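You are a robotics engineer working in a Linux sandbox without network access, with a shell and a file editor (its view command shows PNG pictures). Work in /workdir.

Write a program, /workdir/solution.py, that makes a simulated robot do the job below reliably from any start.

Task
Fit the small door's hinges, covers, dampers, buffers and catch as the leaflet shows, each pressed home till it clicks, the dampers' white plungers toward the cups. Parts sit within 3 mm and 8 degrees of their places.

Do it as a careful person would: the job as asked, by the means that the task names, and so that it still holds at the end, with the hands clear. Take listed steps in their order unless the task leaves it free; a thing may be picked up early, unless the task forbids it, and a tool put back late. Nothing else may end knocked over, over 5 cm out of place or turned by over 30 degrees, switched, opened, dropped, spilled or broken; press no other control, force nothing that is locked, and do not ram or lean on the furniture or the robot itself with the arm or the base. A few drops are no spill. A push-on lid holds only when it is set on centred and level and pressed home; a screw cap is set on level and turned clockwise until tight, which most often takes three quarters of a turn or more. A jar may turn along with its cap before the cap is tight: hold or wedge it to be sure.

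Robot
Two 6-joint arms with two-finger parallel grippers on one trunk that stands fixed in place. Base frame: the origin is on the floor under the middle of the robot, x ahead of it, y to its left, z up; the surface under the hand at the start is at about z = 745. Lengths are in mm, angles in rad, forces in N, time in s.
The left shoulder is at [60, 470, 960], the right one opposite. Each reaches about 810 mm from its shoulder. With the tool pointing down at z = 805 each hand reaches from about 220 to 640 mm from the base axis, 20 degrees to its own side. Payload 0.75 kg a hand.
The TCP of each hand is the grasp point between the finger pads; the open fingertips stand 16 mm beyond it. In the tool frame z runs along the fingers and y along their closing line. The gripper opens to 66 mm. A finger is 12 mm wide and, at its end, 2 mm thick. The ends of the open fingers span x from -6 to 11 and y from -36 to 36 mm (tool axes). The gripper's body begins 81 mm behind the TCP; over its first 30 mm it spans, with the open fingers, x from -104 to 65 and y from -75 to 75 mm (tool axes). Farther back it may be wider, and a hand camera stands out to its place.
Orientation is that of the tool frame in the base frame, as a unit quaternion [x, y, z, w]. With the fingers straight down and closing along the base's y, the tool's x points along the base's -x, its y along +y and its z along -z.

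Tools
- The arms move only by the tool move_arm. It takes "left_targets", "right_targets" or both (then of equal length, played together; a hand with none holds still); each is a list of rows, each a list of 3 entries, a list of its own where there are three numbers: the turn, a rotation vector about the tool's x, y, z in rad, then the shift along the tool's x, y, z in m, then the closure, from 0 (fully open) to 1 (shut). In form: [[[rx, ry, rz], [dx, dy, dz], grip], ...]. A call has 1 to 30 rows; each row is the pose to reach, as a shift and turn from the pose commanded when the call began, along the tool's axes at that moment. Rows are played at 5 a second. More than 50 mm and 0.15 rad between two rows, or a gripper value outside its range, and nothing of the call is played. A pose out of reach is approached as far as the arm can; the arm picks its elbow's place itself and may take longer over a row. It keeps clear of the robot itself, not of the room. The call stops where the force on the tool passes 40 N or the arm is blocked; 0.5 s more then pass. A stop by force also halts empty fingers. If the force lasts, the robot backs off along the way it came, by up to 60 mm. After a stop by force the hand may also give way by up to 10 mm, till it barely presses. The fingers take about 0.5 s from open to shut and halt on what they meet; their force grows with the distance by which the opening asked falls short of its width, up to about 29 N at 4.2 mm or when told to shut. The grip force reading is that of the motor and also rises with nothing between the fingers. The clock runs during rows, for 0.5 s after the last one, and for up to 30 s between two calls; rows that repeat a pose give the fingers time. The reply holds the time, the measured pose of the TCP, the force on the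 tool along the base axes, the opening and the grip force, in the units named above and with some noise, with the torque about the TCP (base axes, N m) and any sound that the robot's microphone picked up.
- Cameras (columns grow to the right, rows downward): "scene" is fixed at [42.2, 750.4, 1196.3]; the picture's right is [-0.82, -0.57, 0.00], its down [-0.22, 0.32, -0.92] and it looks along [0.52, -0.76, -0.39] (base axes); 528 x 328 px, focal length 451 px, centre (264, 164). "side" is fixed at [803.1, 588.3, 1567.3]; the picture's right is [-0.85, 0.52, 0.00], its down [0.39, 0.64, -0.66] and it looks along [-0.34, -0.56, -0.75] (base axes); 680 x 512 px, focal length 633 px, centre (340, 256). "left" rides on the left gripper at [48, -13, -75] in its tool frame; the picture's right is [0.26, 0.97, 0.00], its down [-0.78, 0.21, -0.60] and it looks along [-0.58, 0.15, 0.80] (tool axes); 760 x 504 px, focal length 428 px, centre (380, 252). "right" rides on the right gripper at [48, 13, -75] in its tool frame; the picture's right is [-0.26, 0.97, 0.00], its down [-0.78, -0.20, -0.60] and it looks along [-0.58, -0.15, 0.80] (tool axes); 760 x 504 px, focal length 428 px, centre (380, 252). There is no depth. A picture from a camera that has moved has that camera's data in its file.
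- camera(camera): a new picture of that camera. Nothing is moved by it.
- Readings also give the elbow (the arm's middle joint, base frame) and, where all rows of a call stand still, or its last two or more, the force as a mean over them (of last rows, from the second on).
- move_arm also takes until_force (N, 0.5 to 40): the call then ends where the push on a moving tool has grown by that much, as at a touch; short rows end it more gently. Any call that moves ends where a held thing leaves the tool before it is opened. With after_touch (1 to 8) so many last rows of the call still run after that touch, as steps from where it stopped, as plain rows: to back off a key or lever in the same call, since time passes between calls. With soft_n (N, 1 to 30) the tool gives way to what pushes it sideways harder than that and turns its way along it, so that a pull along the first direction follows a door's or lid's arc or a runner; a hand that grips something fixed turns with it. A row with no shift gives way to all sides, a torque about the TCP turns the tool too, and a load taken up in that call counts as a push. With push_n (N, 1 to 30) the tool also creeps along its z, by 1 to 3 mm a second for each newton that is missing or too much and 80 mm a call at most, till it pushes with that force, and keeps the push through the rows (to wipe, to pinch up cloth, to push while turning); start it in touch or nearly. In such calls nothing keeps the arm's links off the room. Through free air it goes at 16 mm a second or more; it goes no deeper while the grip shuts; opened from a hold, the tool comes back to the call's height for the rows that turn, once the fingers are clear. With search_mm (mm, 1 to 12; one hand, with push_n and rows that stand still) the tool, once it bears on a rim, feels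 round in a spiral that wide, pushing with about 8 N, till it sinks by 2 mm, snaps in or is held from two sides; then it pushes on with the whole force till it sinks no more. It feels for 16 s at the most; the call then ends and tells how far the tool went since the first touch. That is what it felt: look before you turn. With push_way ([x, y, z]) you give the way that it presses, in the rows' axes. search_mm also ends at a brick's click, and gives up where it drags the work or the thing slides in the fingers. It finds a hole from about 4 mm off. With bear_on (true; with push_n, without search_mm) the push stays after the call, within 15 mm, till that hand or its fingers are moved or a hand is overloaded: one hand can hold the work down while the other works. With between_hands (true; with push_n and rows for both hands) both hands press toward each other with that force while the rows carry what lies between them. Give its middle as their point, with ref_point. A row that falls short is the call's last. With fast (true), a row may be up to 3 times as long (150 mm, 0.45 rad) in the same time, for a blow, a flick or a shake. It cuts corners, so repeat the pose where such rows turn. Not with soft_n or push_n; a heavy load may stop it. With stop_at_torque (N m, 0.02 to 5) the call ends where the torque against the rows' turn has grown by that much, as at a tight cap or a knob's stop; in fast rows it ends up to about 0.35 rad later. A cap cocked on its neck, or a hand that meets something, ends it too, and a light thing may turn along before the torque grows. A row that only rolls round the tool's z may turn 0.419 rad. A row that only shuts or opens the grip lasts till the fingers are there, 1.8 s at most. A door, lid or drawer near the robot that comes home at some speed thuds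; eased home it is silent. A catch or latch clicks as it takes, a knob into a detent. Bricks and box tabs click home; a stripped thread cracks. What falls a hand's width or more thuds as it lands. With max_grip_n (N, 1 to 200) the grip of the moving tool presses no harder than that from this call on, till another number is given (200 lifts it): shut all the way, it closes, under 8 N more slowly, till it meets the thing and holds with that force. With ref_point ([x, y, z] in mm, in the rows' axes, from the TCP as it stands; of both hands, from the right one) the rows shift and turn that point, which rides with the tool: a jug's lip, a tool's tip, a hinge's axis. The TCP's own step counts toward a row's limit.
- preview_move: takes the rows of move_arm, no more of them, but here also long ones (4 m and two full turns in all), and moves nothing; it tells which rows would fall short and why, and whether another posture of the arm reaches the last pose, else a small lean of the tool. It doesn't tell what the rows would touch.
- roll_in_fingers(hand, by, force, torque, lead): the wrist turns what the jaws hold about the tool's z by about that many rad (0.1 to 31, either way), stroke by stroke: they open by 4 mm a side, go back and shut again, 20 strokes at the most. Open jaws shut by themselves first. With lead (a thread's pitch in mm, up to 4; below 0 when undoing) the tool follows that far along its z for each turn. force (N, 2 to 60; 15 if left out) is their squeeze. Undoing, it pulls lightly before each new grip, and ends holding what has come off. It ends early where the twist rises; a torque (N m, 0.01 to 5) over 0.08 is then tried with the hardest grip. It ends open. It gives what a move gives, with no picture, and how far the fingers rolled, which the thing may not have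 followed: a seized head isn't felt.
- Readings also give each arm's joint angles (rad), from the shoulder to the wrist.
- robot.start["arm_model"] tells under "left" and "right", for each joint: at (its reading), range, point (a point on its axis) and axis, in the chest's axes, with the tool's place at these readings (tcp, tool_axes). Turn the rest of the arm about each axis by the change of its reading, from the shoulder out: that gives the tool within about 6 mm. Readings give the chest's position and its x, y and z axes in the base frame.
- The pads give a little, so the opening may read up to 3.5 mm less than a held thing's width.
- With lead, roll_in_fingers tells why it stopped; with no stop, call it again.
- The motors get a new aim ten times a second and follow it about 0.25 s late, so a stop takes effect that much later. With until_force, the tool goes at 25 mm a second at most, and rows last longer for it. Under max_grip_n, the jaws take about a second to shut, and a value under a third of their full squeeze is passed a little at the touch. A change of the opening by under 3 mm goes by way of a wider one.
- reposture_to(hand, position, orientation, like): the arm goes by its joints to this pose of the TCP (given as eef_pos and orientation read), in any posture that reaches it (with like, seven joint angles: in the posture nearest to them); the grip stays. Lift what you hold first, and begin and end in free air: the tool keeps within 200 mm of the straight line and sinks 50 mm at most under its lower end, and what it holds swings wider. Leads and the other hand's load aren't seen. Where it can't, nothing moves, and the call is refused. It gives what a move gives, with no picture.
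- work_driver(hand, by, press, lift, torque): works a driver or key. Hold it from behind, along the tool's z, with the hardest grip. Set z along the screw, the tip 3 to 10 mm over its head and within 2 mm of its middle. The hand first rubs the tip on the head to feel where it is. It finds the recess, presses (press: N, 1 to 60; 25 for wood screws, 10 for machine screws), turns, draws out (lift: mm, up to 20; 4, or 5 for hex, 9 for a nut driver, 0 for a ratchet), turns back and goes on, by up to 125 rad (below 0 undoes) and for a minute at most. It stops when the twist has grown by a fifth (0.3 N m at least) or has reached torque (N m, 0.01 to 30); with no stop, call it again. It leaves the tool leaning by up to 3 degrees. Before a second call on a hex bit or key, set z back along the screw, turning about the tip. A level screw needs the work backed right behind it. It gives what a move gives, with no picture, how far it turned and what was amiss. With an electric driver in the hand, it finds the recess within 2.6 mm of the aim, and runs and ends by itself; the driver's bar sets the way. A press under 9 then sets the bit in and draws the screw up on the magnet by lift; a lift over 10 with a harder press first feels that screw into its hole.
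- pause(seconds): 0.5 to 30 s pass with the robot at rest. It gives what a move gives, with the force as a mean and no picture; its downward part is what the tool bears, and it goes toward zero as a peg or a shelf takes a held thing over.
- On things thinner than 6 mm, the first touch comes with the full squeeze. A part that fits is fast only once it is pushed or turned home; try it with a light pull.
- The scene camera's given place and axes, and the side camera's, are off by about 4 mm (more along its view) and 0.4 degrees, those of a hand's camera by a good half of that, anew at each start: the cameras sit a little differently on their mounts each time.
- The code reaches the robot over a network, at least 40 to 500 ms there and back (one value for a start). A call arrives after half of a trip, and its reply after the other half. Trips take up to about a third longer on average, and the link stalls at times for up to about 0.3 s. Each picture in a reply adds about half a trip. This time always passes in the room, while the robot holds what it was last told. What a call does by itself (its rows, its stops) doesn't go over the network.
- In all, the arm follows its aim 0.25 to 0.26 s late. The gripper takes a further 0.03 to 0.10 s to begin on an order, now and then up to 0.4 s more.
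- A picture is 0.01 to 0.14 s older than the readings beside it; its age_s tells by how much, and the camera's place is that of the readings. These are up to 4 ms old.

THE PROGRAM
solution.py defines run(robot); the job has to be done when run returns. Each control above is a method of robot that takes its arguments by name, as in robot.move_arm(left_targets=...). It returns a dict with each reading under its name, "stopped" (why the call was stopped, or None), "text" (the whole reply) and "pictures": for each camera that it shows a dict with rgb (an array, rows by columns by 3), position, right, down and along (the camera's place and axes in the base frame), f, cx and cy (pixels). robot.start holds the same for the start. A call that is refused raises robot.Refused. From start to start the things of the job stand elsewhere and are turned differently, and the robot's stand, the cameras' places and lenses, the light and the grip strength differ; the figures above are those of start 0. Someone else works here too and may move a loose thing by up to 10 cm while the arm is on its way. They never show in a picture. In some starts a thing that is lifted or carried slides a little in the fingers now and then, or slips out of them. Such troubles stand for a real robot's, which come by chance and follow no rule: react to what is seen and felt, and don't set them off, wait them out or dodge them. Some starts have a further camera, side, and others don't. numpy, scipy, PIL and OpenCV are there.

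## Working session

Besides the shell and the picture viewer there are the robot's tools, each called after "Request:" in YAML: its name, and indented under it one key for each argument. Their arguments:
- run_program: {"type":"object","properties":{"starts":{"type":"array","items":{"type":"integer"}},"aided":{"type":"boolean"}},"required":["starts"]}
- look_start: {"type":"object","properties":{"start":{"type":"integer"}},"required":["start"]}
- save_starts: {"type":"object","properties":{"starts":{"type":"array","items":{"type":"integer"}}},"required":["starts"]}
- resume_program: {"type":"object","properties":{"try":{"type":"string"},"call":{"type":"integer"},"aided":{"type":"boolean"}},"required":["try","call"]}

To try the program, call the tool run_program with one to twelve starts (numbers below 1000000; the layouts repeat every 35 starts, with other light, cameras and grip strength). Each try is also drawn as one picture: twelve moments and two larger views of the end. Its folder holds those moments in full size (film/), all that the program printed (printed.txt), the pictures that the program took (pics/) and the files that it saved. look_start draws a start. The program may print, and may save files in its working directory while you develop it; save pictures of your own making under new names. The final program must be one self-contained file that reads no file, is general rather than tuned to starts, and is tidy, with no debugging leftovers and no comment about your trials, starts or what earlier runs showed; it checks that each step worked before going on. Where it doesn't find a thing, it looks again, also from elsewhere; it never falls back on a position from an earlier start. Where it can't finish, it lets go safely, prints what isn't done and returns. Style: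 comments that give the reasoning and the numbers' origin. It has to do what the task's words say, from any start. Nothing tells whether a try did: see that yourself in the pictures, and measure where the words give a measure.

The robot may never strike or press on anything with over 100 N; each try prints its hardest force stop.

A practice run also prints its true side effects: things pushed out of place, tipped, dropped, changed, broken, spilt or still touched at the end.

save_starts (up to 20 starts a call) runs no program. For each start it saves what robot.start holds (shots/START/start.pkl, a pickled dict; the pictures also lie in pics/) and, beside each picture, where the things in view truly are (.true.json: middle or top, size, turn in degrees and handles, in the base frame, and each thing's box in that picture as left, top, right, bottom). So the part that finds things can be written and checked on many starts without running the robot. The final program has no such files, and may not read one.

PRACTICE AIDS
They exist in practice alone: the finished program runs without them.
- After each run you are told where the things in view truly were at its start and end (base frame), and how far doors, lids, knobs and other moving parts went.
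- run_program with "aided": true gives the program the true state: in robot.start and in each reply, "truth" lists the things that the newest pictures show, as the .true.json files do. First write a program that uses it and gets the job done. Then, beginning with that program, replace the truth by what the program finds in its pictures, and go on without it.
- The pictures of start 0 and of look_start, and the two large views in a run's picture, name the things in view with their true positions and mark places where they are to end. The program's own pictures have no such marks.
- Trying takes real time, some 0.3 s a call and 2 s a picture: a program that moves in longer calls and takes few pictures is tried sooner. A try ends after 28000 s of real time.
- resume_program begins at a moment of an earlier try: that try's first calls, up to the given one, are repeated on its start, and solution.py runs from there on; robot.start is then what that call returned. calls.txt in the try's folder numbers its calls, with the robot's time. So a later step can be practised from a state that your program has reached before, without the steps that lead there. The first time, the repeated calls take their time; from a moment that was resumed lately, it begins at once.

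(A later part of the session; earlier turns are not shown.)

```bash
cd /workdir; cat src/d_arm.py src/f_plan.py
```

```text
# -------------------------------------------------------------------- arms

class Setback(Exception):
    """A step did not go as planned; the hands are freed and the part is looked for anew."""


def upright(lean=0., toward=0., roll=0.):
    """Tool pointing down, its tip leant toward this bearing, then rolled about itself (degrees)."""
    return turn(Z, toward) @ turn(Y, 180 - lean) @ turn(Z, roll)


class Arm:
    """One arm: its kinematics, what its camera has taught about them, and its moves.

    Joint angles here are geometric ones, reckoned from the tool's reading:
    bearing, upper arm from the upright, elbow bend, forearm roll, wrist bend, tool roll.
    """

    AXES = (2, 1, 1, 2, 1, 2)
    # A joint's aim is where it would rest without friction: SAG (rad) beyond its command, for the arm's weight.
    # Friction leaves it DRAG behind its aim, whichever way it moves. Both were measured in slow sweeps.
    SAG = np.array([0, 18., 6., 0, 0, 0]) / 1000
    DRAG = np.array([2.5, 22., 6., 2.5, 3., 2.]) / 1000
    # N mm per rad, from pressing on the board: the shoulder gives most.
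    STIFFNESS = np.array([300, 170, 400, 130, 130, 60]) * 1000.
    TOUCH = 4.      # N: in free air the upward force reads within 3 of zero
    # The unknowns: six joint offsets, the camera's twist on its mount, the arm's twist on its stand.
    DOUBT = np.r_[np.radians([2] * 6), np.radians([.3] * 3), [2.5] * 3, np.radians([.1, .1, .6]), [9] * 3]
    SCATTER = spread(.06, .25)       # what those unknowns leave unexplained in the camera's pose

    def __init__(self, cell, name, jig):
        self.cell, self.name, self.to_jig = cell, name, inv(jig)
        start = cell.robot.start
        model = start['arm_model'][name]
        points = np.array([model['point'][i] for i in (1, 3, 5)] + [model['tcp']])
        self.shoulder = start['chest position'] + points[0] @ np.array(start['chest axes'])
        self.links = norm(np.diff(points, axis=0))
        crank = np.radians(angle(points[1] - points[0], Z)) - model['at'][1]
        self.stops = np.delete(model['range'], 2, 0) + np.array([0, crank, -crank, 0, 0, 0])[:, None] + [.002, -.002]
        self.limits = self.stops + [.06, -.06]
        self.limits[1, 1] += .06     # the far holes need all that the shoulder has
        self.limits[2, 0] = .33      # nearer to stretched, the arm falls short
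        self.limits[4, 0] = .22      # the wrist stays clear of its singular, straight posture
        self.side = 1 if self.shoulder[1] > 0 else -1
        self.mount = inv(self.reading()) @ View(start['pictures'][name]).pose
        self.lens = self.mount       # the camera as the fingers see it; mount is how the joints see it
        self.sightings, self.errors, self.doubt = [], np.zeros(18), np.diag(self.DOUBT ** 2)
        self.grip, self.aim = 0., self.joints
        self.local = np.eye(4)       # what the last picture added to the unknowns' prediction
        self.load = self.hold = None      # the part in the fingers, and its pose in the tool's frame

    def reading(self):
        x, y, z, w = unit(np.array(self.cell.reply[self.name + '_orientation'], float))
        half = np.arctan2(norm(np.array([x, y, z])), w)
        return pose(rot(2 * half * unit(np.array([x, y, z]))), self.cell.reply[self.name + '_eef_pos'])

    @property
    def joints(self):
        return self.inverse(self.reading())

    @property
    def opening(self):
        return self.cell.reply[self.name + '_opening']

    @property
    def force(self):
        return self.cell.reply.get(self.name + '_mean force') or self.cell.reply[self.name + '_force']

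    def chain(self, joints):
        """The tool's pose in the base frame, and each joint's twist there."""
        R, p, twists = np.eye(3), self.shoulder, []
        for value, axis, link in zip(joints, self.AXES, (0, *self.links[:2], 0, 0, self.links[2])):
            a = R[:, axis]
            twists.append([*a, p[1] * a[2] - p[2] * a[1], p[2] * a[0] - p[0] * a[2], p[0] * a[1] - p[1] * a[0]])
            R = R @ rot(value * (Y if axis == 1 else Z))
            p = p + link * R[:, 2]
        return pose(R, p), np.array(twists).T

    def inverse(self, T):
        """The joint angles for a pose of the tool in the base frame, or for a stack of poses."""
        upper, fore, hand = self.links
        wrist = T[..., :3, 3] - hand * T[..., :3, 2] - self.shoulder
        elbow = np.arccos(np.clip((norm(wrist) ** 2 - upper ** 2 - fore ** 2) / (2 * upper * fore), -1, 1))
        bearing = np.arctan2(wrist[..., 1], wrist[..., 0])
        rise = np.arctan2(norm(wrist[..., :2]), wrist[..., 2]) - np.arctan2(
            fore * np.sin(elbow), upper + fore * np.cos(elbow))
        across = np.stack([-np.sin(bearing), np.cos(bearing), 0 * bearing], -1)
        along = np.sin(rise + elbow)[..., None] * np.cross(across, Z) + np.cos(rise + elbow)[..., None] * Z
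        M = np.stack([np.cross(across, along), across, along], -2) @ T[..., :3, :3]
        return np.stack([bearing, rise, elbow, np.arctan2(M[..., 1, 2], M[..., 0, 2]),
                         np.arccos(np.clip(M[..., 2, 2], -1, 1)), np.arctan2(M[..., 2, 1], -M[..., 2, 0])], -1)

    def camera(self, joints):
        """Where the camera truly is, in the jig's frame, and how that changes with the unknowns."""
        stand = twist(self.errors[12:])
        T, twists = self.chain(joints + self.errors[:6])
        T = T @ self.mount @ twist(self.errors[6:12])
        camera = stand @ self.to_jig @ T
        return camera, np.c_[adjoint(inv(T)) @ twists, np.eye(6), adjoint(inv(camera))]

    def learn(self, joints, camera, doubt):
        """Refits the unknowns to all camera poses that pictures of the jig have given."""
        self.sightings.append((joints, camera, np.linalg.inv(doubt + self.SCATTER)))
        for _ in range(3 if len(self.sightings) < 12 else 1):
            normal, side = np.diag(self.DOUBT ** -2), -self.errors / self.DOUBT ** 2
            for joints, camera, information in self.sightings:
                expected, rates = self.camera(joints)
                error = untwist(inv(expected) @ camera)
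                trust = 1 if len(self.sightings) < 6 else 1 / (1 + error @ information @ error / 30)
                normal = normal + trust * rates.T @ information @ rates
                side = side + trust * rates.T @ information @ error
            self.doubt = np.linalg.inv(normal)
            self.errors = self.errors + self.doubt @ side

    def tool(self, joints=None):
        """Where the fingers truly are, in the jig's frame."""
        return self.local @ self.camera(self.joints if joints is None else joints)[0] @ inv(self.lens)

    def solve(self, tool):
        """The joint readings that put the fingers there (one pose or a stack), in reach or not."""
        before = inv(self.local @ twist(self.errors[12:]) @ self.to_jig)
        after = self.lens @ inv(self.mount @ twist(self.errors[6:12]))
        return self.inverse(before @ tool @ after) - self.errors[:6]

    def room(self, joints):
        """How far (rad) the joints are from their nearest limit; below 0 is out of reach."""
        return np.minimum(joints - self.limits[:, 0], self.limits[:, 1] - joints).min(-1)

    def bearing(self, point):
        """Degrees from the shoulder to a point of the jig's frame."""
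        way = point - apply(self.to_jig, self.shoulder)
        return np.degrees(np.arctan2(way[1], way[0]))

    def rates(self, point):
        """How the hand turns, and this point of it moves, with each joint (in the jig's axes)."""
        T, twists = self.chain(self.joints + self.errors[:6])
        tool = self.tool()
        return adjoint(shift(-apply(tool, point)) @ tool @ inv(T)) @ twists

    def play(self, aims, grips=None):
        """Sends aims for the joints as rows of move_arm."""
        aims = np.clip(aims, *(self.stops.T + self.SAG))
        grips = grips or [self.grip] * len(aims)
        for first in range(0, len(aims), 20):      # 20 rows turn by less than half a turn
            origin = inv(self.chain(self.aim - self.SAG)[0])
            steps = [untwist(origin @ self.chain(aim - self.SAG)[0]) for aim in aims[first:first + 20]]
            rows = [[s[:3].tolist(), (s[3:] / 1000).tolist(), float(g)] for s, g in zip(steps, grips[first:])]
            reply = self.cell.call('move_arm', **{self.name + '_targets': rows})
            self.aim, self.grip = aims[first + len(rows) - 1], rows[-1][2]
            if reply['stopped'] or 'out of reach' in reply['text']:
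                self.aim = self.joints + self.SAG * bool(reply['stopped'])
                raise Setback(reply['stopped'] or 'the arm fell short')

    def between(self, first, last, stride=45.):
        """Joint angles after first up to last, no more than stride mm and 0.13 rad apart."""
        for n in itertools.count(1):
            steps = np.linspace(first, last, n + 1)
            poses = [self.chain(joints)[0] for joints in steps]
            moves = np.array([untwist(inv(a) @ b) for a, b in zip(poses, poses[1:])])
            if norm(moves[:, 3:]).max() < stride and norm(moves[:, :3]).max() < .13:
                return list(steps[1:])

    def follow(self, path):
        """Moves along joint waypoints, leading each joint by its friction.

        At the end the lead is taken back, which stops the joints from creeping on.
        """
        joints, aims = self.joints, [self.aim]
        for waypoint in np.clip(path, *self.limits.T):
            last, lead = joints, self.DRAG * np.clip((waypoint - joints) / .002, -1, 1)
            if np.abs(waypoint - joints).max() > .05:      # all joints are to set out together
                aims += self.between(aims[-1], joints + lead + (waypoint - joints) * .05)
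            aims += self.between(aims[-1], waypoint + lead)
            joints = waypoint
        self.play(aims[1:] + [aims[-1]] * 2 + [joints])
        self.observe(last, 0)

    def observe(self, before, trail):
        """The true aim wanders by millimetres as the arm moves; in free air, how the joints followed tells where it is."""
        joints = self.joints
        if self.force[2] < self.TOUCH - 1:
            self.aim = joints + np.where(np.abs(joints - before) > .003 + .1 * self.DRAG,
                                         np.sign(joints - before) * self.DRAG * trail,
                                         np.clip(self.aim - joints, -self.DRAG, self.DRAG))

    def line(self, tool, step=8.):
        """Moves the fingers straight to this pose, step mm a row."""
        first = self.tool()
        way = untwist(inv(first) @ tool)
        n = int(max(norm(way[3:]) / step, norm(way[:3]) / .08)) + 1
        self.follow([self.solve(first @ twist(way * k / n)) for k in range(1, n + 1)])

    def relax(self):
        """Takes all lead and all push off the joints."""
        self.play(self.between(self.aim, self.joints, 8.))

    def steer(self, tool, point, down):
        """One small step of a point of the hand toward its place at this pose.

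        It goes down by that many mm; with None, its height is corrected like the rest.
        """
        joints, rates, now = self.joints, self.rates(point), self.tool()
        error = np.r_[rotvec(tool[:3, :3] @ now[:3, :3].T), apply(tool, point) - apply(now, point)]
        step = np.linalg.solve(rates, np.r_[np.zeros(5), -(down or 0)])
        # The shoulder has 25 mm of slack, and taking that up scatters the aim: it only ever feeds down,
        # and the other joints steer. A tilt counts only as it nears a degree.
        levers = np.maximum(norm(rates[3:].T), 20)
        weights = np.r_[np.minimum(12000 * np.abs(error[:3]), 200) + 10, 1, 1, down is None]
        ease = np.array([1, 0, .6, .6, 1, 1]) / levers
        steering = weights[:, None] * rates * ease
        step += .7 * ease * np.linalg.solve(steering.T @ steering + .015 * np.eye(6), steering.T @ (weights * error))
        slack = np.maximum(.75 * self.DRAG - np.sign(step) * (self.aim - joints), 0)
        worth = np.abs(step) * levers > .03 + .04 * slack * levers
        self.play(self.between(self.aim, self.aim + worth * (step + np.sign(step) * slack)))
        self.observe(joints, 1)

    def lower(self, tool, point=NIP, short=0., within=.6, level=None):
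        """Feeds the hand straight down until it is short mm over this pose; False if it meets something first.

        The steps shrink on the way, and wait for the point (tool frame) to be within so many mm of its line.
        With a level, a hand that is too low by that many mm is raised again; without, 3 mm too low will do.
        """
        stalled, waited, moving = 0, 0, True
        tool = shift(0, 0, short) @ tool
        for _ in range(40):
            before = apply(self.tool(), point)
            error = before - apply(tool, point)
            left, astray = error[2], norm(error[:2]) - within - .04 * waited
            self.cell.note('lower', self, left, error, rotvec(tool[:3, :3] @ self.tool()[:3, :3].T))
            if self.cell.heard or (-(level or 3) - .04 * waited < left < .5 and astray < 0) or (left < -3 and not level):
                return True
            if stalled > 6 or self.force[2] > self.TOUCH + 2 * moving:
                break
            down = np.clip(left / 2.5, 1, 6) * (left > .5 and astray < .4 * (left - 1.5) * (left > 1.5))
            waited += not down
            self.steer(tool, point, None if level and left < -level / 2 else down)
            moving = before[2] - apply(self.tool(), point)[2] > .25
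            stalled = 0 if moving else stalled + bool(down)
        return False

    def press(self, point, most):
        """Presses this point of the hand straight down, 1.5 N more at a time, until a sound is heard or it is most N.

        Each joint's aim is moved by what that force asks of its spring, so that no push goes sideways.
        """
        sank = spent = depth = 0
        while not self.cell.heard and self.force[2] < most and spent < 2 * most + 15 and depth < 12:
            before, rates = apply(self.tool(), point)[2], self.rates(point)
            more = 1.5 if sank < .6 else .5
            aim = self.aim + np.linalg.solve(rates, [0, 0, 0, 0, 0, -sank]) - rates[5] * more / self.STIFFNESS
            self.play(self.between(self.aim, aim, 5.) + [aim] * 2)
            sank = max(before - apply(self.tool(), point)[2], 0)
            spent, depth = spent + more, depth + sank
            self.cell.note('press', self, spent, sank)

    def set_grip(self, *openings):
        """Sets the fingers to these openings, one a row (0: squeeze), while the arm holds still."""
        self.play([self.aim] * len(openings), [float(np.clip(1 - opening / 66, 0, 1)) for opening in openings])

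    def open_wide(self):
        """Fingers that are nearly shut hide most of the hand camera's picture."""
        if self.opening < 25:
            self.set_grip(30)

    def look(self, picture, hiding=()):
        """A picture from this hand, located on the jig. Take it right after a move."""
        view = View(picture)
        view.pose, rates = self.camera(self.joints)
        view.doubt = rates @ self.doubt @ rates.T + self.SCATTER
        view.paint(view.free, finger_shape(self.opening), inv(self.lens), 0, 7)
        outside = view.free.copy()
        for shape, T in hiding:
            view.paint(view.free, shape, inv(view.pose) @ T, 0, 4)
        matched, share, camera, information = view.locate()
        view.free, view.located = outside, matched > 25 and share > .5
        if view.located:
            # The fit leant on the prior: what the picture says by itself is worked back out of it.
            prior = np.linalg.inv(view.doubt)
            doubt = np.linalg.inv(information + prior / 100)
            alone = view.pose @ twist(doubt @ (information + prior) @ untwist(inv(view.pose) @ camera))
            if matched > 60:
                self.learn(self.joints, alone, doubt)
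            view.pose, view.doubt = camera, np.linalg.inv(information + prior)
        self.local = view.pose @ inv(self.camera(self.joints)[0])
        self.cell.note('look', self, view, matched, share)
        return view

    def find_fingers(self, picture):
        """Fits the camera's place on the hand to the open fingers in a picture."""
        view, shape = View(picture), finger_shape(self.opening)
        fits = [view.settle(shape, shift(offset) @ self.lens, self.mount, spread(.25, 2.5), (15, 15, 10, 6, 4, 2, 2))
                for offset in np.r_[box(-2, 2, -2, 2, -2, 2), np.zeros((1, 3))]]
        self.lens = max(fits, key=lambda fit: fit[0])[2]

    def sighting(self, R, target, distance, row):
        """The tool's pose, turned as R, whose camera has the target this far off, in that row of its picture."""
        line = self.lens[:3, :3] @ unit(np.array([0, row - 252, 428.]))
        return pose(R, target - R @ (self.lens[:3, 3] + distance * line))


# ---------------------------------------------------------------- planning

def finger_points(opening):
    points = []
    for back in np.r_[0:12:2, 12:30:3, 30:78:8]:
        x0, x1, inner, outer = finger_section(FINGER_TIP - back)
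        points += [(x, opening / 2 + y, FINGER_TIP - back) for x in np.linspace(x0, x1, 5) for y in (inner, outer)]
    points = np.r_[points, [(x, opening / 2 + y, z) for x, z in ((28.5, -52), (20, -41)) for y in (5, 18, 30)]]
    return np.r_[points, points * [1, -1, 1]]


# The gripper's body as the task gives it, the camera in front of it and the wrist behind it.
BODY = Shape()
for size in ((-104, 65, -75, 75, -111, -81), (40, 62, -25, 25, -81, -70), (-50, 45, -45, 45, -230, -111)):
    BODY.solid(box(*size))
BODY_POINTS = np.array([(x, y, -81) for x in np.linspace(-104, 65, 13) for y in np.linspace(-75, 75, 11)
                        if x in (-104, 65) or abs(y) == 75 or abs(y) < 1] +
                       list(np.vstack(BODY.solids)) + list(box(-104, 45, -45, 45, -150, -150)))


class Part:
    def __init__(self, kind, T):
        self.kind, self.pose = kind, T
        self.lost = self.fast = False      # not where it was last seen; snapped into a seat
        self.pokes = 0                     # how often it has been pressed since it was put down

    @property
    def middle(self):
        return apply(self.pose, self.kind.middle)


class Relief:
    """Height map (1 mm cells) of the robot's platform, the jig, the leaflet and these parts."""

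    CORNER, SIZE = np.array([-450, -650]), np.array([900, 1300])

    def __init__(self, jig, leaflet, parts):
        heights = np.full(self.SIZE, TABLE, 'f4')
        x, y = np.ogrid[:self.SIZE[0], :self.SIZE[1]]
        x, y = x + self.CORNER[0], y + self.CORNER[1]
        # The robot's own platform and its arms' stands, as preview_move shows them.
        ahead, aside = (row[0] * x + row[1] * y + row[3] for row in jig[:2])
        heights[ahead < 236] = 850 - jig[2, 3]
        heights[(ahead < 225) & (np.abs(np.abs(aside) - 470) < 115)] = 970 - jig[2, 3]
        for x0, x1, y0, y1, _, top in JIG_BOXES:
            (i, j), (k, l) = np.round([[x0, y0], [x1, y1]] - self.CORNER).astype(int)
            heights[i:k + 1, j:l + 1] = np.maximum(heights[i:k + 1, j:l + 1], top)
        # The card, 8 mm larger all round for the doubt in its place, and its stand behind it.
        x, y = x - leaflet[0, 3], y - leaflet[1, 3]
        c, s = leaflet[1, 1], -leaflet[0, 1]
        behind, aside = c * x + s * y + 8, np.abs(c * y - s * x)
        heights = np.maximum(heights, TABLE + np.minimum(behind * 1.73, 275) * (aside < 218) * (behind < 225))
        for part in parts:
            points = apply(part.pose, part.kind.skin)
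            np.maximum.at(heights, self.cells(points), points[:, 2])
        self.widened = {0: heights.astype('f4')}

    def cells(self, points):
        cell = np.clip((points[..., :2] - self.CORNER + .5).astype(int), 0, self.SIZE - 1)
        return cell[..., 0], cell[..., 1]

    def gap(self, points, margin):
        """The least height of each set of points over all that lies within margin mm sideways."""
        if margin not in self.widened:
            form = cv2.MORPH_RECT if margin > 6 else cv2.MORPH_ELLIPSE
            self.widened[margin] = cv2.dilate(self.widened[0], cv2.getStructuringElement(form, (2 * margin + 1,) * 2))
        return (points[..., 2] - self.widened[margin][self.cells(points)]).min(-1)


class Grasps:
    """The ways to hold a kind of part: tool poses in its frame, with their widths and costs.

    A family gives the closing line, the width there, the point to pinch, how far
    the tips may reach past it, its cost, and the most that the tool may lean from
    the part's upright when seating it (None: only good for turning it over).
    """

    def __init__(self, *families):
        tools, rows = [], []
        for across, width, point, depths, cost, most in families:
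            for pitch, flip, depth in itertools.product(np.arange(-180, 180, 5), (1, -1), depths):
                way = turn(across, pitch) @ (X if across[2] else -Z)
                R = frame(way, np.cross(flip * across, way))
                tools.append(pose(R, point + depth * way - R @ NIP))
                rows.append((width, cost + .3 * (max(depths) - depth), most is not None and abs(pitch) <= most))
        self.tools = np.array(tools)
        self.widths, self.costs, self.seating = np.array(rows).T


GRASPS = {
    HINGE: Grasps((Y, 17.7, (-20, 0, 18), (4,), 0, 45), (Y, 17.7, (-34, 0, 18), (4,), 1, 45),
                  (Y, 17.7, (-55, 0, 18), (4,), 3, None), (Z, 13.8, (-38, 0, 19), (3,), 3, None)),
    COVER: Grasps(*[(X, 16.8, (0, y, 2.8), (0, .8, 1.6, 2.4), 0, 35) for y in (-20, 20)]),
    DAMPER: Grasps((Y, 24.4, (0, 0, 6), (1, 4), 0, 55), (X, 52, (6, 0, 7.2), (1, 3), 2, None)),
    BUFFER: Grasps((Y, 13.5, (0, 0, 4.4), (1, 2, 3), 0, 55)),
    CATCH: Grasps((Y, 20.5, (0, 0, 4), (.5, 1.5, 2.5), 0, 55))}


def likenesses(kind, T):
    """The poses that look the same as T."""
    yaws = range(0, 360, 10) if kind.axial else (0, 180) if kind is COVER else (0,)
    if kind.axial and abs(T[2, 2]) < .99:      # begin with the y axis level
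        T = pose(frame(T[:3, 2], Z), T[:3, 3])
    return np.array([T @ pose(turn(Z, yaw)) for yaw in yaws])


def aligned(kind, seat, T):
    """Of the poses that a part may have in this seat, the one nearest to T."""
    if kind.axial:
        return pose(turn(unit(np.cross(T[:3, 2], Z)), angle(T[:3, 2], Z)) @ T[:3, :3], seat[:3, 3])
    return min(likenesses(kind, seat), key=lambda S: norm(rotvec(S[:3, :3].T @ T[:3, :3])))


def posture_cost(arm, tools):
    """What it costs the arm to hold the tool so (a stack of poses); infinite out of reach."""
    room = arm.room(arm.solve(tools))
    lean = np.degrees(np.arccos(np.clip(-tools[..., 2, 2], -1, 1)))
    return np.where((room > .02) & (lean < 58), (lean / 40) ** 2 + 1.5 * np.exp(-np.abs(room) / .12), np.inf)


def crowding_cost(relief, tools, widths):
    """What it costs to have the hand there, shut and opened a little; infinite where it would touch."""
    cost = np.where(relief.gap(apply(tools, BODY_POINTS), 8) > 5, 0, np.inf)
    for width in np.unique(widths):
        i = np.nonzero((widths == width) & np.isfinite(cost))[0]
        points = apply(tools[i], finger_points(width + 4))
        for margin, gap, price in ((1, .7, np.inf), (1, 1.3, .4), (1, 2, .5), (3, .7, 2.5), (5, .7, 1)):
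            cost[i] += np.where(relief.gap(points, margin) < gap, price, 0)
    return cost


def grasp_costs(arm, kind, T, relief, wanted):
    """For each wanted grasp of a part at T: its least cost, and the tool's pose for that."""
    grasps = GRASPS[kind]
    tools = likenesses(kind, T)[:, None] @ grasps.tools
    costs = np.full(tools.shape[:2], np.inf)
    i = np.nonzero((tools[..., 2, 2] < -.5) & (np.abs(tools[..., 2, 1]) < .7) & wanted)
    costs[i] = posture_cost(arm, tools[i]) + 6 * tools[i][:, 2, 1] ** 2
    i = np.nonzero(np.isfinite(costs))
    costs[i] += np.where(arm.room(arm.solve(shift(0, 0, 25) @ tools[i])) > 0, 0, np.inf)
    costs[i] += crowding_cost(relief, tools[i], grasps.widths[i[1]])
    return costs.min(0), tools[costs.argmin(0), np.arange(len(grasps.tools))]


def arm_balls(arm, joints):
    """Balls (middles in the jig's frame, radii) that contain the forearm and the hand."""
    tool = arm.tool(joints)
    hand = apply(tool, np.array([(0, 0, -5), (0, 0, -45), (0, 0, -105), (-70, 0, -105), (0, 0, -190)]))
    slope = np.sin(joints[1])
    elbow = apply(arm.to_jig, arm.shoulder + arm.links[0] * np.array(
        [slope * np.cos(joints[0]), slope * np.sin(joints[0]), np.cos(joints[1])]))
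    return np.r_[hand, np.linspace(hand[-1], elbow, 5)[1:]], np.array([40, 60, 85, 50, 55, 50, 50, 50, 55])


def balls_gap(first, second):
    return (norm(first[0][:, None] - second[0]) - first[1][:, None] - second[1]).min()
```

```bash
cd /workdir; cat src/g_cell.py
```

```text
# ---------------------------------------------------------------- the cell

class Cell:
    """The robot and what it knows of its table."""

    def __init__(self, robot, jig):
        self.robot, self.reply, self.jig, self.parts = robot, robot.start, jig, []
        self.heard = set()      # the sounds since this was last cleared: a part snaps home, or pops loose
        pictures = robot.start['pictures']
        self.leaflet = find_leaflet(pictures, jig)
        self.arms = [Arm(self, name, jig) for name in HANDS]
        self.mapped = None, None
        for arm in self.arms:
            arm.find_fingers(pictures[arm.name])
            arm.look(pictures[arm.name])

    def call(self, name, **arguments):
        self.reply = getattr(self.robot, name)(**arguments)
        sounds = self.reply['text'].partition('heard:')[2]
        self.heard.update(sound for sound in ('snap', 'pop') if sound in sounds)
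        if 'pop' in sounds:      # a part near a hand has come loose
            for part in self.parts:
                if any(norm(arm.tool()[:3, 3] - part.middle) < 110 for arm in self.arms):
                    part.fast, part.pokes = False, 0
        return self.reply

    def other(self, arm):
        return self.arms[arm is self.arms[0]]

    def relief(self, without=None):
        parts = [p for p in self.parts if p is not without and all(p is not arm.load for arm in self.arms)]
        key = [p.pose.tolist() for p in parts]
        if key != self.mapped[0]:
            self.mapped = key, Relief(self.jig, self.leaflet, parts)
        return self.mapped[1]

    def headroom(self, arm, tools):
        """How high the hand and its load are over everything within 12 mm sideways."""
        points = np.r_[finger_points(arm.opening)[::3], BODY_POINTS]
        if arm.load:
            points = np.r_[points, apply(arm.hold, arm.load.kind.skin[::25])]
        return self.relief().gap(apply(tools, points), 12)

    def above(self, arm, tool):
        """The pose straight over this one from which the hand may travel: lagging joints cut corners by 20 mm."""
        return shift(0, 0, max(0, 22 - self.headroom(arm, tool))) @ tool

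    def home(self, arm):
        return pose(upright(), [-230, arm.side * 330, 230])

    def way(self, arm, goal):
        """Joint waypoints to the goal that keep clear of the table's things and of the other arm, or None."""
        start, home, other = arm.joints, arm.solve(self.home(arm)), self.other(arm)
        balls = arm_balls(other, other.joints)
        least = min(25, balls_gap(arm_balls(arm, start), balls) - 3)
        raised = np.array([0, -.1, 0, 0, 0, 0])
        aside = np.array([.15 * arm.side, 0, 0, 0, 0, 0])
        for way in [[goal]] + [[start + k * raised, goal + k * raised, goal] for k in (.6, 1.5, 3)] + [
                [start + step, *stops, goal + step, goal] for k in (0, 1.5, 3) for stops in ([], [home])
                for step in (k * raised, k * raised + aside)]:
            way = np.clip(way, *arm.limits.T)
            steps = [q for a, b in zip([start, *way], way) for q in arm.between(a, b, 30)]
            if self.headroom(arm, np.array([arm.tool(q) for q in steps])).min() > 14 and \
                    min(balls_gap(arm_balls(arm, q), balls) for q in steps) > least:
                return way
        return None

    def travel(self, arm, tool, polite=False):
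        """Takes the hand straight up if need be, and across to this pose or to a safe height over it.

        An empty other hand that is in the way is sent home, unless this one is to be polite.
        """
        if self.headroom(arm, arm.tool()) < 19:
            arm.line(self.above(arm, arm.tool()), 12)
        other, goal = self.other(arm), arm.solve(self.above(arm, tool))
        gap = balls_gap(arm_balls(arm, arm.solve(tool)), arm_balls(other, other.joints))
        way = self.way(arm, goal)
        if not polite and not other.load and (way is None or len(way) > 3 or gap < 45):
            self.park(other)
            way = self.way(arm, goal)
        if way is None:
            raise Setback('no clear way')
        arm.follow(way)
        self.check_grip(arm)

    def check_grip(self, arm):
        if arm.load and arm.opening < 6:
            arm.load.lost, arm.load = True, None
            raise Setback('the part slipped out')

    def park(self, arm):
        if norm((self.home(arm) - arm.tool())[:3, 3]) > 30:
            self.travel(arm, self.home(arm), True)

    def hand_shapes(self, arm):
        tool = arm.tool()
        return [(finger_shape(arm.opening), tool), (BODY, tool)]

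    def looks(self, arms, without=None):
        """Pictures from these hands, taken at once, with all that may stand in front of a part noted in them."""
        pictures = [self.robot.camera(camera=arm.name)['pictures'][arm.name] for arm in arms]
        for arm in self.arms:
            if arm.load:
                arm.load.pose = arm.tool() @ arm.hold
        parts = [p for p in self.parts if not p.lost]
        near = [(p.kind.shape, p.pose) for p in parts if without and p is not without and
                norm(p.middle - without.middle) < 90]
        views = []
        for arm, picture in zip(arms, pictures):
            hands = self.hand_shapes(self.other(arm))
            view = arm.look(picture, hands + [(p.kind.shape, p.pose) for p in parts])
            view.blockers = [(shape, inv(view.pose) @ T) for shape, T in hands + near + [(JIG, np.eye(4))]]
            views.append(view)
        return views

    def look(self, arm, without=None):
        return self.looks([arm], without)[0]

    def outlooks(self, arm, target, distances, rolls=(0,), swings=(0,)):
        """Poses in reach and in free air from which this hand's camera sees the target, and their costs."""
        tools = np.array([arm.sighting(upright(lean, arm.bearing(target) + swing, roll), target, distance, 135)
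                          for lean in (-15, 0, 10, 20, 30, 40, 50) for swing in swings for roll in rolls
                          for distance in distances])
        costs = posture_cost(arm, tools)
        good = np.isfinite(costs)
        good[good] = self.headroom(arm, tools[good]) > 22
        return tools[good], costs[good]

    def watch(self, arm, part, tool):
        """Sets the other hand's camera where it best sees the part that this arm will hold at that pose, if it can."""
        eye, T = self.other(arm), tool @ arm.hold
        points = apply(T, part.kind.skin[::len(part.kind.skin) // 120])
        points = points[points[:, 2] < T[2, 3] + 14]
        target, balls = points.mean(0), arm_balls(arm, arm.solve(tool))
        shapes = [(finger_shape(arm.opening), tool), (BODY, tool)] + [
            (p.kind.shape, p.pose) for p in self.parts if p is not part and norm(p.middle - target) < 90]
        own = (tool @ arm.lens)[:3, 3] - target
        tools, costs = self.outlooks(eye, target, (170, 200, 235, 275, 320, 370, 430), (-40, 0, 40), range(-60, 61, 20))
        lines = (tools @ eye.lens)[:, :3, 3] - target
        merits = 200 / norm(lines) * norm(np.cross(unit(lines), unit(own))) / (1 + .1 * costs)
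        merits *= np.minimum(unit(lines)[:, 2] / .45, 1)
        best = 0, None
        for i in np.argsort(-merits):
            if merits[i] > best[0] and balls_gap(arm_balls(eye, eye.solve(tools[i])), balls) > 60:
                hidden = np.any([shape.hides(apply(inv(S), points), apply(inv(S), target + lines[i]), 0)
                                 for shape, S in shapes], 0)
                best = max(best, (merits[i] * (1.05 - hidden.mean()), i))
        if best[1] is None or self.way(eye, eye.solve(tools[best[1]])) is None:
            return False
        self.travel(eye, tools[best[1]], True)
        return True

    def inspect(self, point, part=None):
        """Three close pictures of a place from different sides, by the arm that has the best view."""
        choices = []
        for arm in self.arms:
            tools, costs = self.outlooks(arm, point, (180, 220, 270, 340), range(-90, 91, 30), (-40, 0, 40))
            lines = (tools @ arm.lens)[:, :3, 3] - point
            costs = .3 * costs + norm(lines) / 100 + 6 * np.maximum(.6 - unit(lines)[:, 2], 0)
            chosen, total = [], 0
            for _ in range(3 * (len(costs) > 0)):
                chosen.append(costs.argmin())
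                total += costs.min()
                costs = costs + 3 * np.exp(-(norm(unit(lines) - unit(lines[chosen[-1]])) / .6) ** 2)
            chosen.sort(key=lambda i: arm.solve(tools[i])[5] * (1 if arm.joints[5] < 0 else -1))
            if chosen:
                choices.append((total - .002 * arm.side * point[1], arm, tools[chosen]))
        if not choices:
            raise Setback('no place to look from')
        _, arm, tools = min(choices, key=lambda choice: choice[0])
        arm.open_wide()
        views = []
        for tool in tools:
            self.travel(arm, tool)
            views.append(self.look(arm, part))
        return views
```

```bash
cd /workdir; cat src/i_job.py
```

```text
# ----------------------------------------------------------------- the job

class Move:
    """One carry: which arm takes the part by which grasp, and the tool's poses at both ends."""

    def __init__(self, cost, arm, grasp, source, target, seating):
        self.cost, self.arm, self.grasp, self.seating = cost, arm, grasp, seating
        self.source, self.target = source, target


class Job(Cell):
    """Planning the carries, and making them."""

    CARRY = 6.      # the cost of setting a part down and taking it up again
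    # The attitudes in which a part may be set down (its direction that points up), and the cost of each.
    RESTS = {HINGE: [(HINGE.rests[0], 0)], COVER: [(Z, 0)], DAMPER: [(Z, 0), (Y, 0), (-Y, 0), (X, 2)],
             BUFFER: [(X, 0), (Z, 1.5)], CATCH: [(CATCH.rests[2], 0), (X, .5), (Z, .5)]}
    # N: parts snap at 5 to 10, and slide in the fingers from 14 on. From 15 on, a push on a hinge's arm
    # (or on its damper) levers the hinge out again.
    PUSH = 12
    # Where the shut fingertips press on a part that stands in its seat, and how hard at the most.
    CROWN = {HINGE: ((10, 0, 1.5), 22), COVER: ((0, 0, 5.6), 20), DAMPER: ((4, 0, 13.2), 13),
             BUFFER: ((0, 0, 9.5), 20), CATCH: ((0, 0, 9), 20)}

    def __init__(self, robot, jig):
        super().__init__(robot, jig)
        self.seats, self.setbacks, self.dice = seats(), 0, np.random.default_rng(0)

    def spots(self, part):
        """Free, flat places before the door, left, middle and right, to set a part down on."""
        relief, found = self.relief(part), []
        others = np.array([p.middle[:2] for p in self.parts if p is not part] + [[1e3, 0]])
        for wanted in (-220, 0, 220):
            places = np.array([(x, y, TABLE) for x in (-215, -235, -255) for y in range(-320, 321, 20)], float)
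            room = norm(places[:, None, :2] - others).min(1)
            flat = relief.gap(places[:, None], int(part.kind.radius) + 8) > -.1
            merit = np.minimum(room, 130) - .25 * np.abs(places[:, 1] - wanted) + .2 * places[:, 0] - 1e3 * ~flat
            found.append(places[merit.argmax()])
        return found

    def placings(self, part):
        """The poses in which the part may be set down, with their costs."""
        kind, found = part.kind, []
        for spot, (up, cost) in itertools.product(self.spots(part), self.RESTS[kind]):
            for yaw in range(0, 1 if kind.axial and up[2] == 1 else 360, 30):
                R = turn(Z, yaw) @ frame(up, [1, .01, .02]).T
                found.append((pose(R, spot - [*(R @ kind.middle)[:2], (kind.corners @ R[2]).min()]), cost))
        return found

    def plan(self, part, seat):
        """The first carry of the cheapest way into the seat, with up to two stops on the table; or None."""
        kind, grasps, relief = part.kind, GRASPS[part.kind], self.relief(part)

        def options(T, wanted=True):
            """Costs and tool poses of all grasps at T, for one arm after the other."""
            wanted = np.broadcast_to(wanted, (2, len(grasps.costs)))
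            found = [grasp_costs(arm, kind, T, relief, w) for arm, w in zip(self.arms, wanted)]
            return np.array([f[0] for f in found]), np.array([f[1] for f in found])

        def best(costs, targets, seating):
            side, grasp = i = np.unravel_index(costs.argmin(), costs.shape)
            return Move(costs[i], self.arms[side], grasp, sources[i], targets[i], seating)

        # After setbacks chance has a say, so that the same failing grasp is not tried for ever.
        own = grasps.costs + self.dice.random((2, len(grasps.costs))) * min(self.setbacks, 4) * .6
        taking, sources = options(part.pose)
        seating, targets = options(shift(0, 0, 1) @ seat, grasps.seating > 0)
        moves = [best(taking + own + seating, shift(0, 0, -1) @ targets, True)]
        if moves[0].cost > self.CARRY + 2 and np.isfinite(taking).any():
            placings = self.placings(part)
            stops = [options(T) for T, _ in placings]
            tables = np.array([costs for costs, _ in stops])
            price = self.CARRY + np.array([cost for _, cost in placings])
            rest = price + (tables + own + seating).min((1, 2))      # from each placing on
            rest = np.minimum(rest, price + (tables + own + (tables + rest[:, None, None]).min(0)).min((1, 2)))
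            moves += [best(taking + own + costs + later, tools, False) for (costs, tools), later in zip(stops, rest)]
        move = min(moves, key=lambda move: move.cost)
        return move if np.isfinite(move.cost) else None

    def locate(self, part):
        """Looks at a part closely and brings its pose up to date; gives the pictures."""
        kind, views = part.kind, self.inspect(part.middle, part)
        fit = Fit(kind, part.pose, views, (2, 2, 1.4, 1, .7, .5))
        if fit.share < kind.plain + .1 or kind.axial:
            fit = max(fit, search(kind, views, part.middle, .5 * kind.radius + 6) or fit, key=lambda fit: fit.merit)
        self.note('located', kind.name, round(fit.share, 2), fit.matched.round(), np.round(apart(kind, fit.pose, part.pose), 1), fit.pose)
        if fit.share < kind.plain - .15:
            part.lost = True
            raise Setback(f'the {kind.name} is not where it was')
        part.pose = fit.pose
        return views

    def pick(self, part, move, views):
        arm, kind, tool = move.arm, part.kind, move.source
        width, relief = GRASPS[kind].widths[move.grasp], self.relief(part)
        spare = next((s for s in (14, 10, 7) if relief.gap(apply(tool, finger_points(width + s)), 2) > .7), 5)
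        arm.set_grip(width + spare)
        self.travel(arm, shift(0, 0, 30) @ tool)
        # A last look: someone may have moved it meanwhile.
        fit = Fit(kind, part.pose, views + [self.look(arm, part)], (1.4, 1, .5))
        self.note('last look', fit.matched.round(), fit.total.round(), inv(part.pose) @ fit.pose)
        if fit.matched[-1] < .35 * fit.total[-1] - 3:
            raise Setback(f'the {kind.name} has moved')
        tool, part.pose = fit.pose @ inv(part.pose) @ tool, fit.pose
        self.heard.clear()
        if not arm.lower(tool, within=min(.15 * spare, 1.2), level=.8) and (arm.tool() - tool)[2, 3] > 2.5:
            raise Setback(f'the fingers met something over the {kind.name}')
        arm.relax()
        arm.lower(tool, within=1.2, level=1.)
        arm.set_grip(*(width + np.array([4, 1, -2, -5, -5])), 0, 0)
        self.note('closed', arm.opening, width, inv(tool) @ arm.tool())
        # The pads give by up to 3.5 mm.
        if not -4.5 < arm.opening - width < 2:
            raise Setback(f'the fingers missed the {kind.name}')
        # The fingers have centred the part between them, whatever their own error was.
        error = inv(arm.tool()) @ tool
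        arm.load, arm.hold = part, shift(error[:3, 3] * [1, 0, 1]) @ inv(GRASPS[kind].tools[move.grasp])
        part.pokes = 0
        arm.line(shift(0, 0, 15) @ arm.tool(), 5)
        self.check_grip(arm)

    def find_hold(self, arm, eyes, trusting=True):
        """Measures how the part sits in the fingers, where it may have slid; False if it is not seen there."""
        self.check_grip(arm)
        part, kind = arm.load, arm.load.kind
        views, reaches = self.looks(eyes, part), (3, 2, 1.4, 1, .7, .5)
        part.pose = arm.tool() @ arm.hold
        # The pads leave it free to slide along them and to swing about the closing line.
        carry = adjoint(inv(arm.hold) @ shift(NIP))
        firm, slid = (carry @ spread(*sizes) @ carry.T for sizes in (([.6, 1, .6], .4), ([1.5, 8, 1.5], [2.5, .8, 2.5])))
        fit = Fit(kind, part.pose, views, reaches, (part.pose, slid))
        if fit.share < kind.plain:
            guesses = [arm.tool() @ shift(NIP + [x, 0, z]) @ pose(turn(Y, swing)) @ shift(-NIP) @ arm.hold
                       for x, z in ((0, 0), (-4, 0), (4, 0), (0, -4), (0, 4)) for swing in (-30, -15, 0, 15, 30)]
            fit = max([fit] + [Fit(kind, g, views, reaches, (g, slid)) for g in guesses], key=lambda fit: fit.merit)
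        self.note('hold', kind.name, (fit.matched / fit.total).round(2), fit.total.round(), inv(part.pose) @ fit.pose, np.sqrt(fit.doubt.diagonal()[3:]), arm.opening)
        if trusting:      # unless the pictures speak against it, it still sits as it was taken
            unmoved = Fit(kind, part.pose, views, reaches[2:], (part.pose, firm))
            self.note('firm', (unmoved.matched / unmoved.total).round(2), inv(part.pose) @ unmoved.pose)
            fit = unmoved if unmoved.share > fit.share - .04 else fit
        if fit.share > .35:
            part.pose, arm.hold = fit.pose, inv(arm.tool()) @ fit.pose
        return fit.share > .35

    def let_go(self, arm):
        """Opens the fingers a little and lifts the hand off."""
        arm.relax()
        if arm.load:
            arm.load.pose, arm.load = arm.tool() @ arm.hold, None
        arm.set_grip(*(arm.opening + np.array([0, 3, 9, 9])))
        arm.line(shift(0, 0, 25) @ arm.tool(), 6)

    def set_down(self, arm, goal):
        """Puts the held part on the table; goal is the part's pose there."""
        self.travel(arm, shift(0, 0, 25) @ goal @ inv(arm.hold))
        tool = goal @ inv(arm.hold)
        self.find_hold(arm, [arm])
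        # A part that has slid is set down as it now sits, unless the hand can follow it.
        if np.isfinite(self.hand_cost(arm, (goal @ inv(arm.hold))[None]))[0]:
            tool = goal @ inv(arm.hold)
        lowest = apply(tool, np.r_[apply(arm.hold, arm.load.kind.corners), finger_points(arm.opening)])[:, 2].min()
        self.heard.clear()
        arm.lower(shift(0, 0, TABLE - lowest) @ tool, short=-1.5, within=2)
        self.let_go(arm)

    def hand_cost(self, arm, tools, leeway=1.):
        """What it costs to have the loaded hand there; its fingers may reach too low by leeway mm."""
        return posture_cost(arm, tools) + crowding_cost(
            self.relief(), shift(0, 0, leeway) @ tools, np.full(len(tools), arm.opening))

    def put_away(self, arm):
        """Gets rid of the held part, at rest on the table if the hand can turn it so, or else as it is held."""
        part = arm.load
        goals, costs = map(np.array, zip(*self.placings(part)))
        costs = costs + self.hand_cost(arm, goals @ inv(arm.hold))
        if not np.isfinite(costs).any():
            goals = np.array([pose(upright(0, arm.bearing(spot)), spot + 20 * Z) for spot in self.spots(part)]) @ arm.hold
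            costs = posture_cost(arm, goals @ inv(arm.hold))
        self.set_down(arm, goals[costs.argmin()])

    def insert(self, arm, seat, goal):
        """Brings the held part into its seat, presses it and lets go."""
        part, kind = arm.load, arm.load.kind
        self.travel(arm, shift(0, 0, kind.depth + 25) @ goal @ inv(arm.hold))
        watched = self.watch(arm, part, shift(0, 0, kind.depth + 6) @ goal @ inv(arm.hold))
        eyes = [arm] + [self.other(arm)] * watched
        self.heard.clear()
        arm.lower(goal @ inv(arm.hold), short=kind.depth + 7, within=2)
        for attempt in range(5):
            arm.relax()
            if not self.find_hold(arm, eyes, attempt == 0):
                raise Setback(f'the {kind.name} is not seen in the fingers')
            goal = aligned(kind, seat.pose, part.pose)
            tool, tip = goal @ inv(arm.hold), apply(arm.hold, -kind.depth * Z)
            if not np.isfinite(self.hand_cost(arm, tool[None], max(kind.depth / 2, 1.5)))[0]:
                raise Setback(f'the {kind.name} has slid too far in the fingers')
            if norm(rotvec(tool[:3, :3].T @ arm.tool()[:3, :3])) > .06:      # turn first, and measure anew
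                arm.line(shift(0, 0, kind.depth + 9) @ tool)
                continue

            def entered():
                return kind.depth + goal[2, 3] - (arm.tool() @ arm.hold)[2, 3]

            # Only the chamfers, about 1 mm wide, guide it in. On the rim it is not pressed: it would swing.
            if arm.lower(tool, tip, kind.depth + 1, .35):
                arm.lower(tool, tip, max(kind.depth - 3.5, 0), .5)
            if entered() > 3 and kind.depth > 5:
                arm.lower(tool, tip, 1.5, 1.5)
            elif entered() > .8:
                arm.press(tip, 6)
            home = entered() > min(3.5, kind.depth - 2.5)
            if home:
                arm.press(tip, self.PUSH)
            self.note('inserted', kind.name, attempt, home, self.heard, inv(goal) @ arm.tool() @ arm.hold)
            # What stands in a hole can be let go of and poked; a cover or a damper would shift.
            if self.heard or (home and (kind not in (COVER, DAMPER) or attempt > 1)):
                break
            arm.relax()
            arm.line(shift(0, 0, kind.depth + 8) @ tool, 5)
        else:
            raise Setback(f'the {kind.name} does not enter')
        self.let_go(arm)
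        self.examine(part, seat, eyes, self.heard == {'snap'})

    def poke(self, part, seat):
        """Presses a part that stands in its seat with the shut fingertips."""
        crown, most = self.CROWN[part.kind]
        crown, corners, choices = apply(part.pose, np.array(crown)), finger_points(0), []
        crown[2] -= min(self.relief().gap(crown[None], 1) + 1, 0)      # a hinge may already wear its cover
        corners = corners[corners[:, 2] == FINGER_TIP]
        for arm, lean, swing, roll in itertools.product(self.arms, range(0, 56, 5), (-25, 0, 25), range(-90, 91, 30)):
            R = upright(lean, arm.bearing(crown) + swing, roll)
            tip = corners[corners @ R[2] < (corners @ R[2]).min() + .6].mean(0)
            choices.append((arm, pose(R, crown - R @ tip), tip))
        tools = np.array([tool for _, tool, _ in choices])
        costs = np.concatenate([posture_cost(arm, shift(0, 0, -3) @ own) for arm, own in zip(self.arms, np.split(tools, 2))])
        costs += crowding_cost(self.relief(), shift(0, 0, 3) @ tools, np.zeros(len(tools))) + 2 * tools[:, 2, 0] ** 2
        part.pokes += 1
        if not np.isfinite(costs).any():
            raise Setback(f'no way to press the {part.kind.name}')
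        arm, tool, tip = choices[costs.argmin()]
        self.note('poke', arm.name, angle(tool[:3, 2], -Z).round(), tip, costs.min())
        arm.open_wide()
        self.travel(arm, shift(0, 0, 25) @ tool)
        self.look(arm)
        arm.set_grip(0, 0)
        self.heard.clear()
        if arm.lower(tool, tip, 2, .7):
            arm.lower(tool, tip, -1, 1.2)
        arm.press(tip, most)
        pressed = arm.force[2] > .8 * most and norm((apply(arm.tool(), tip) - crown)[:2]) < 4
        self.note('poked', self.heard, apply(arm.tool(), tip) - crown, arm.force)
        arm.relax()
        arm.line(shift(0, 0, 25) @ arm.tool(), 6)
        self.examine(part, seat, [], self.heard == {'snap'}, pressed)

    def examine(self, part, seat, eyes, snapped, pressed=False):
        """Looks whether a part is home.

        A snap is not always heard; one that has not snapped springs back by 1.3 mm, however hard it was pressed.
        """
        kind, goal = part.kind, aligned(part.kind, seat.pose, part.pose)
        fit = eyes and Fit(kind, goal, self.looks(eyes, part), (3, 2, 1.4, 1, .7, .5), (goal, spread(6, 3)))
        if len(eyes) > 1 and fit.share > kind.plain:
            part.pose = fit.pose
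        else:
            self.locate(part)
        proud = part.pose[2, 3] - seat.pose[2, 3]
        part.fast = alike(kind, part.pose, seat.pose, 3, 6) and (snapped or (pressed and proud < .7))
        self.note('RESULT', kind.name, part.fast, self.heard, fit and (fit.matched / fit.total).round(2), inv(aligned(kind, seat.pose, part.pose)) @ part.pose)

    def standing(self, seat):
        """The part that stands in this seat, pressed home or not; or None."""
        for part in self.parts:
            if part.kind is seat.kind and not part.lost and all(part is not arm.load for arm in self.arms):
                off = (part.pose - seat.pose)[:3, 3]
                if part.fast and norm(off) < 10 or (norm(off[:2]) < 2.5 and off[2] < max(part.kind.depth - 2, 2.5) and
                                                    apart(part.kind, part.pose, seat.pose)[1] < 14):
                    return part
        return None

    def carry(self, seat):
        """One carry toward filling this seat."""
        kind = seat.kind
        taken = [self.standing(other) for other in self.seats if other is not seat]
        parts = [p for p in self.parts if p.kind is kind and not p.lost and p not in taken]
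        parts = [p for p in parts if norm(p.pose[:3, 3] - seat.pose[:3, 3]) < 45] or parts      # first what is in the way
        moves = [self.plan(part, seat.pose) for part in parts]
        if not parts:
            raise Setback(f'no {kind.name} is in sight')
        part = parts[np.argmin([move.cost if move else 1e3 + self.dice.random() for move in moves])]
        views = self.locate(part)
        move = self.plan(part, seat.pose)
        if move is None:
            raise Setback(f'no way to take the {kind.name}')
        self.note('move', move.arm.name, round(move.cost, 1), move.seating, move.grasp, 'leans', angle(move.source[:3, 2], -Z).round(), angle(move.target[:3, 2], -Z).round())
        self.pick(part, move, views)
        goal = move.target @ inv(GRASPS[kind].tools[move.grasp])
        if move.seating:
            self.insert(move.arm, seat, goal)
        else:
            self.set_down(move.arm, goal)

    def free_hands(self):
        """After a setback: what is still held is put away, and the hands are lifted clear."""
        for arm in self.arms:
            try:
                self.check_grip(arm)
                if arm.load:
                    self.put_away(arm)
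            except Setback as setback:
                self.note('in free_hands', setback)
                if arm.load:      # down as far as it goes, wherever that is
                    self.heard.clear()
                    arm.lower(shift(0, 0, -self.headroom(arm, arm.tool())) @ arm.tool(), within=3)
            if arm.load or arm.grip > .95:
                self.let_go(arm)

    def fill(self, seat):
        """One step toward having a part home in this seat."""
        seat.tries += 1
        try:
            self.free_hands()
            part = self.standing(seat)
            if part and part.pokes < 2:
                self.poke(part, seat)
            else:
                self.carry(seat)
        except Setback as setback:
            self.note('SETBACK', setback)
            self.setbacks += 1

    def undone(self):
        return [seat for seat in self.seats if not getattr(self.standing(seat), 'fast', False)]
```

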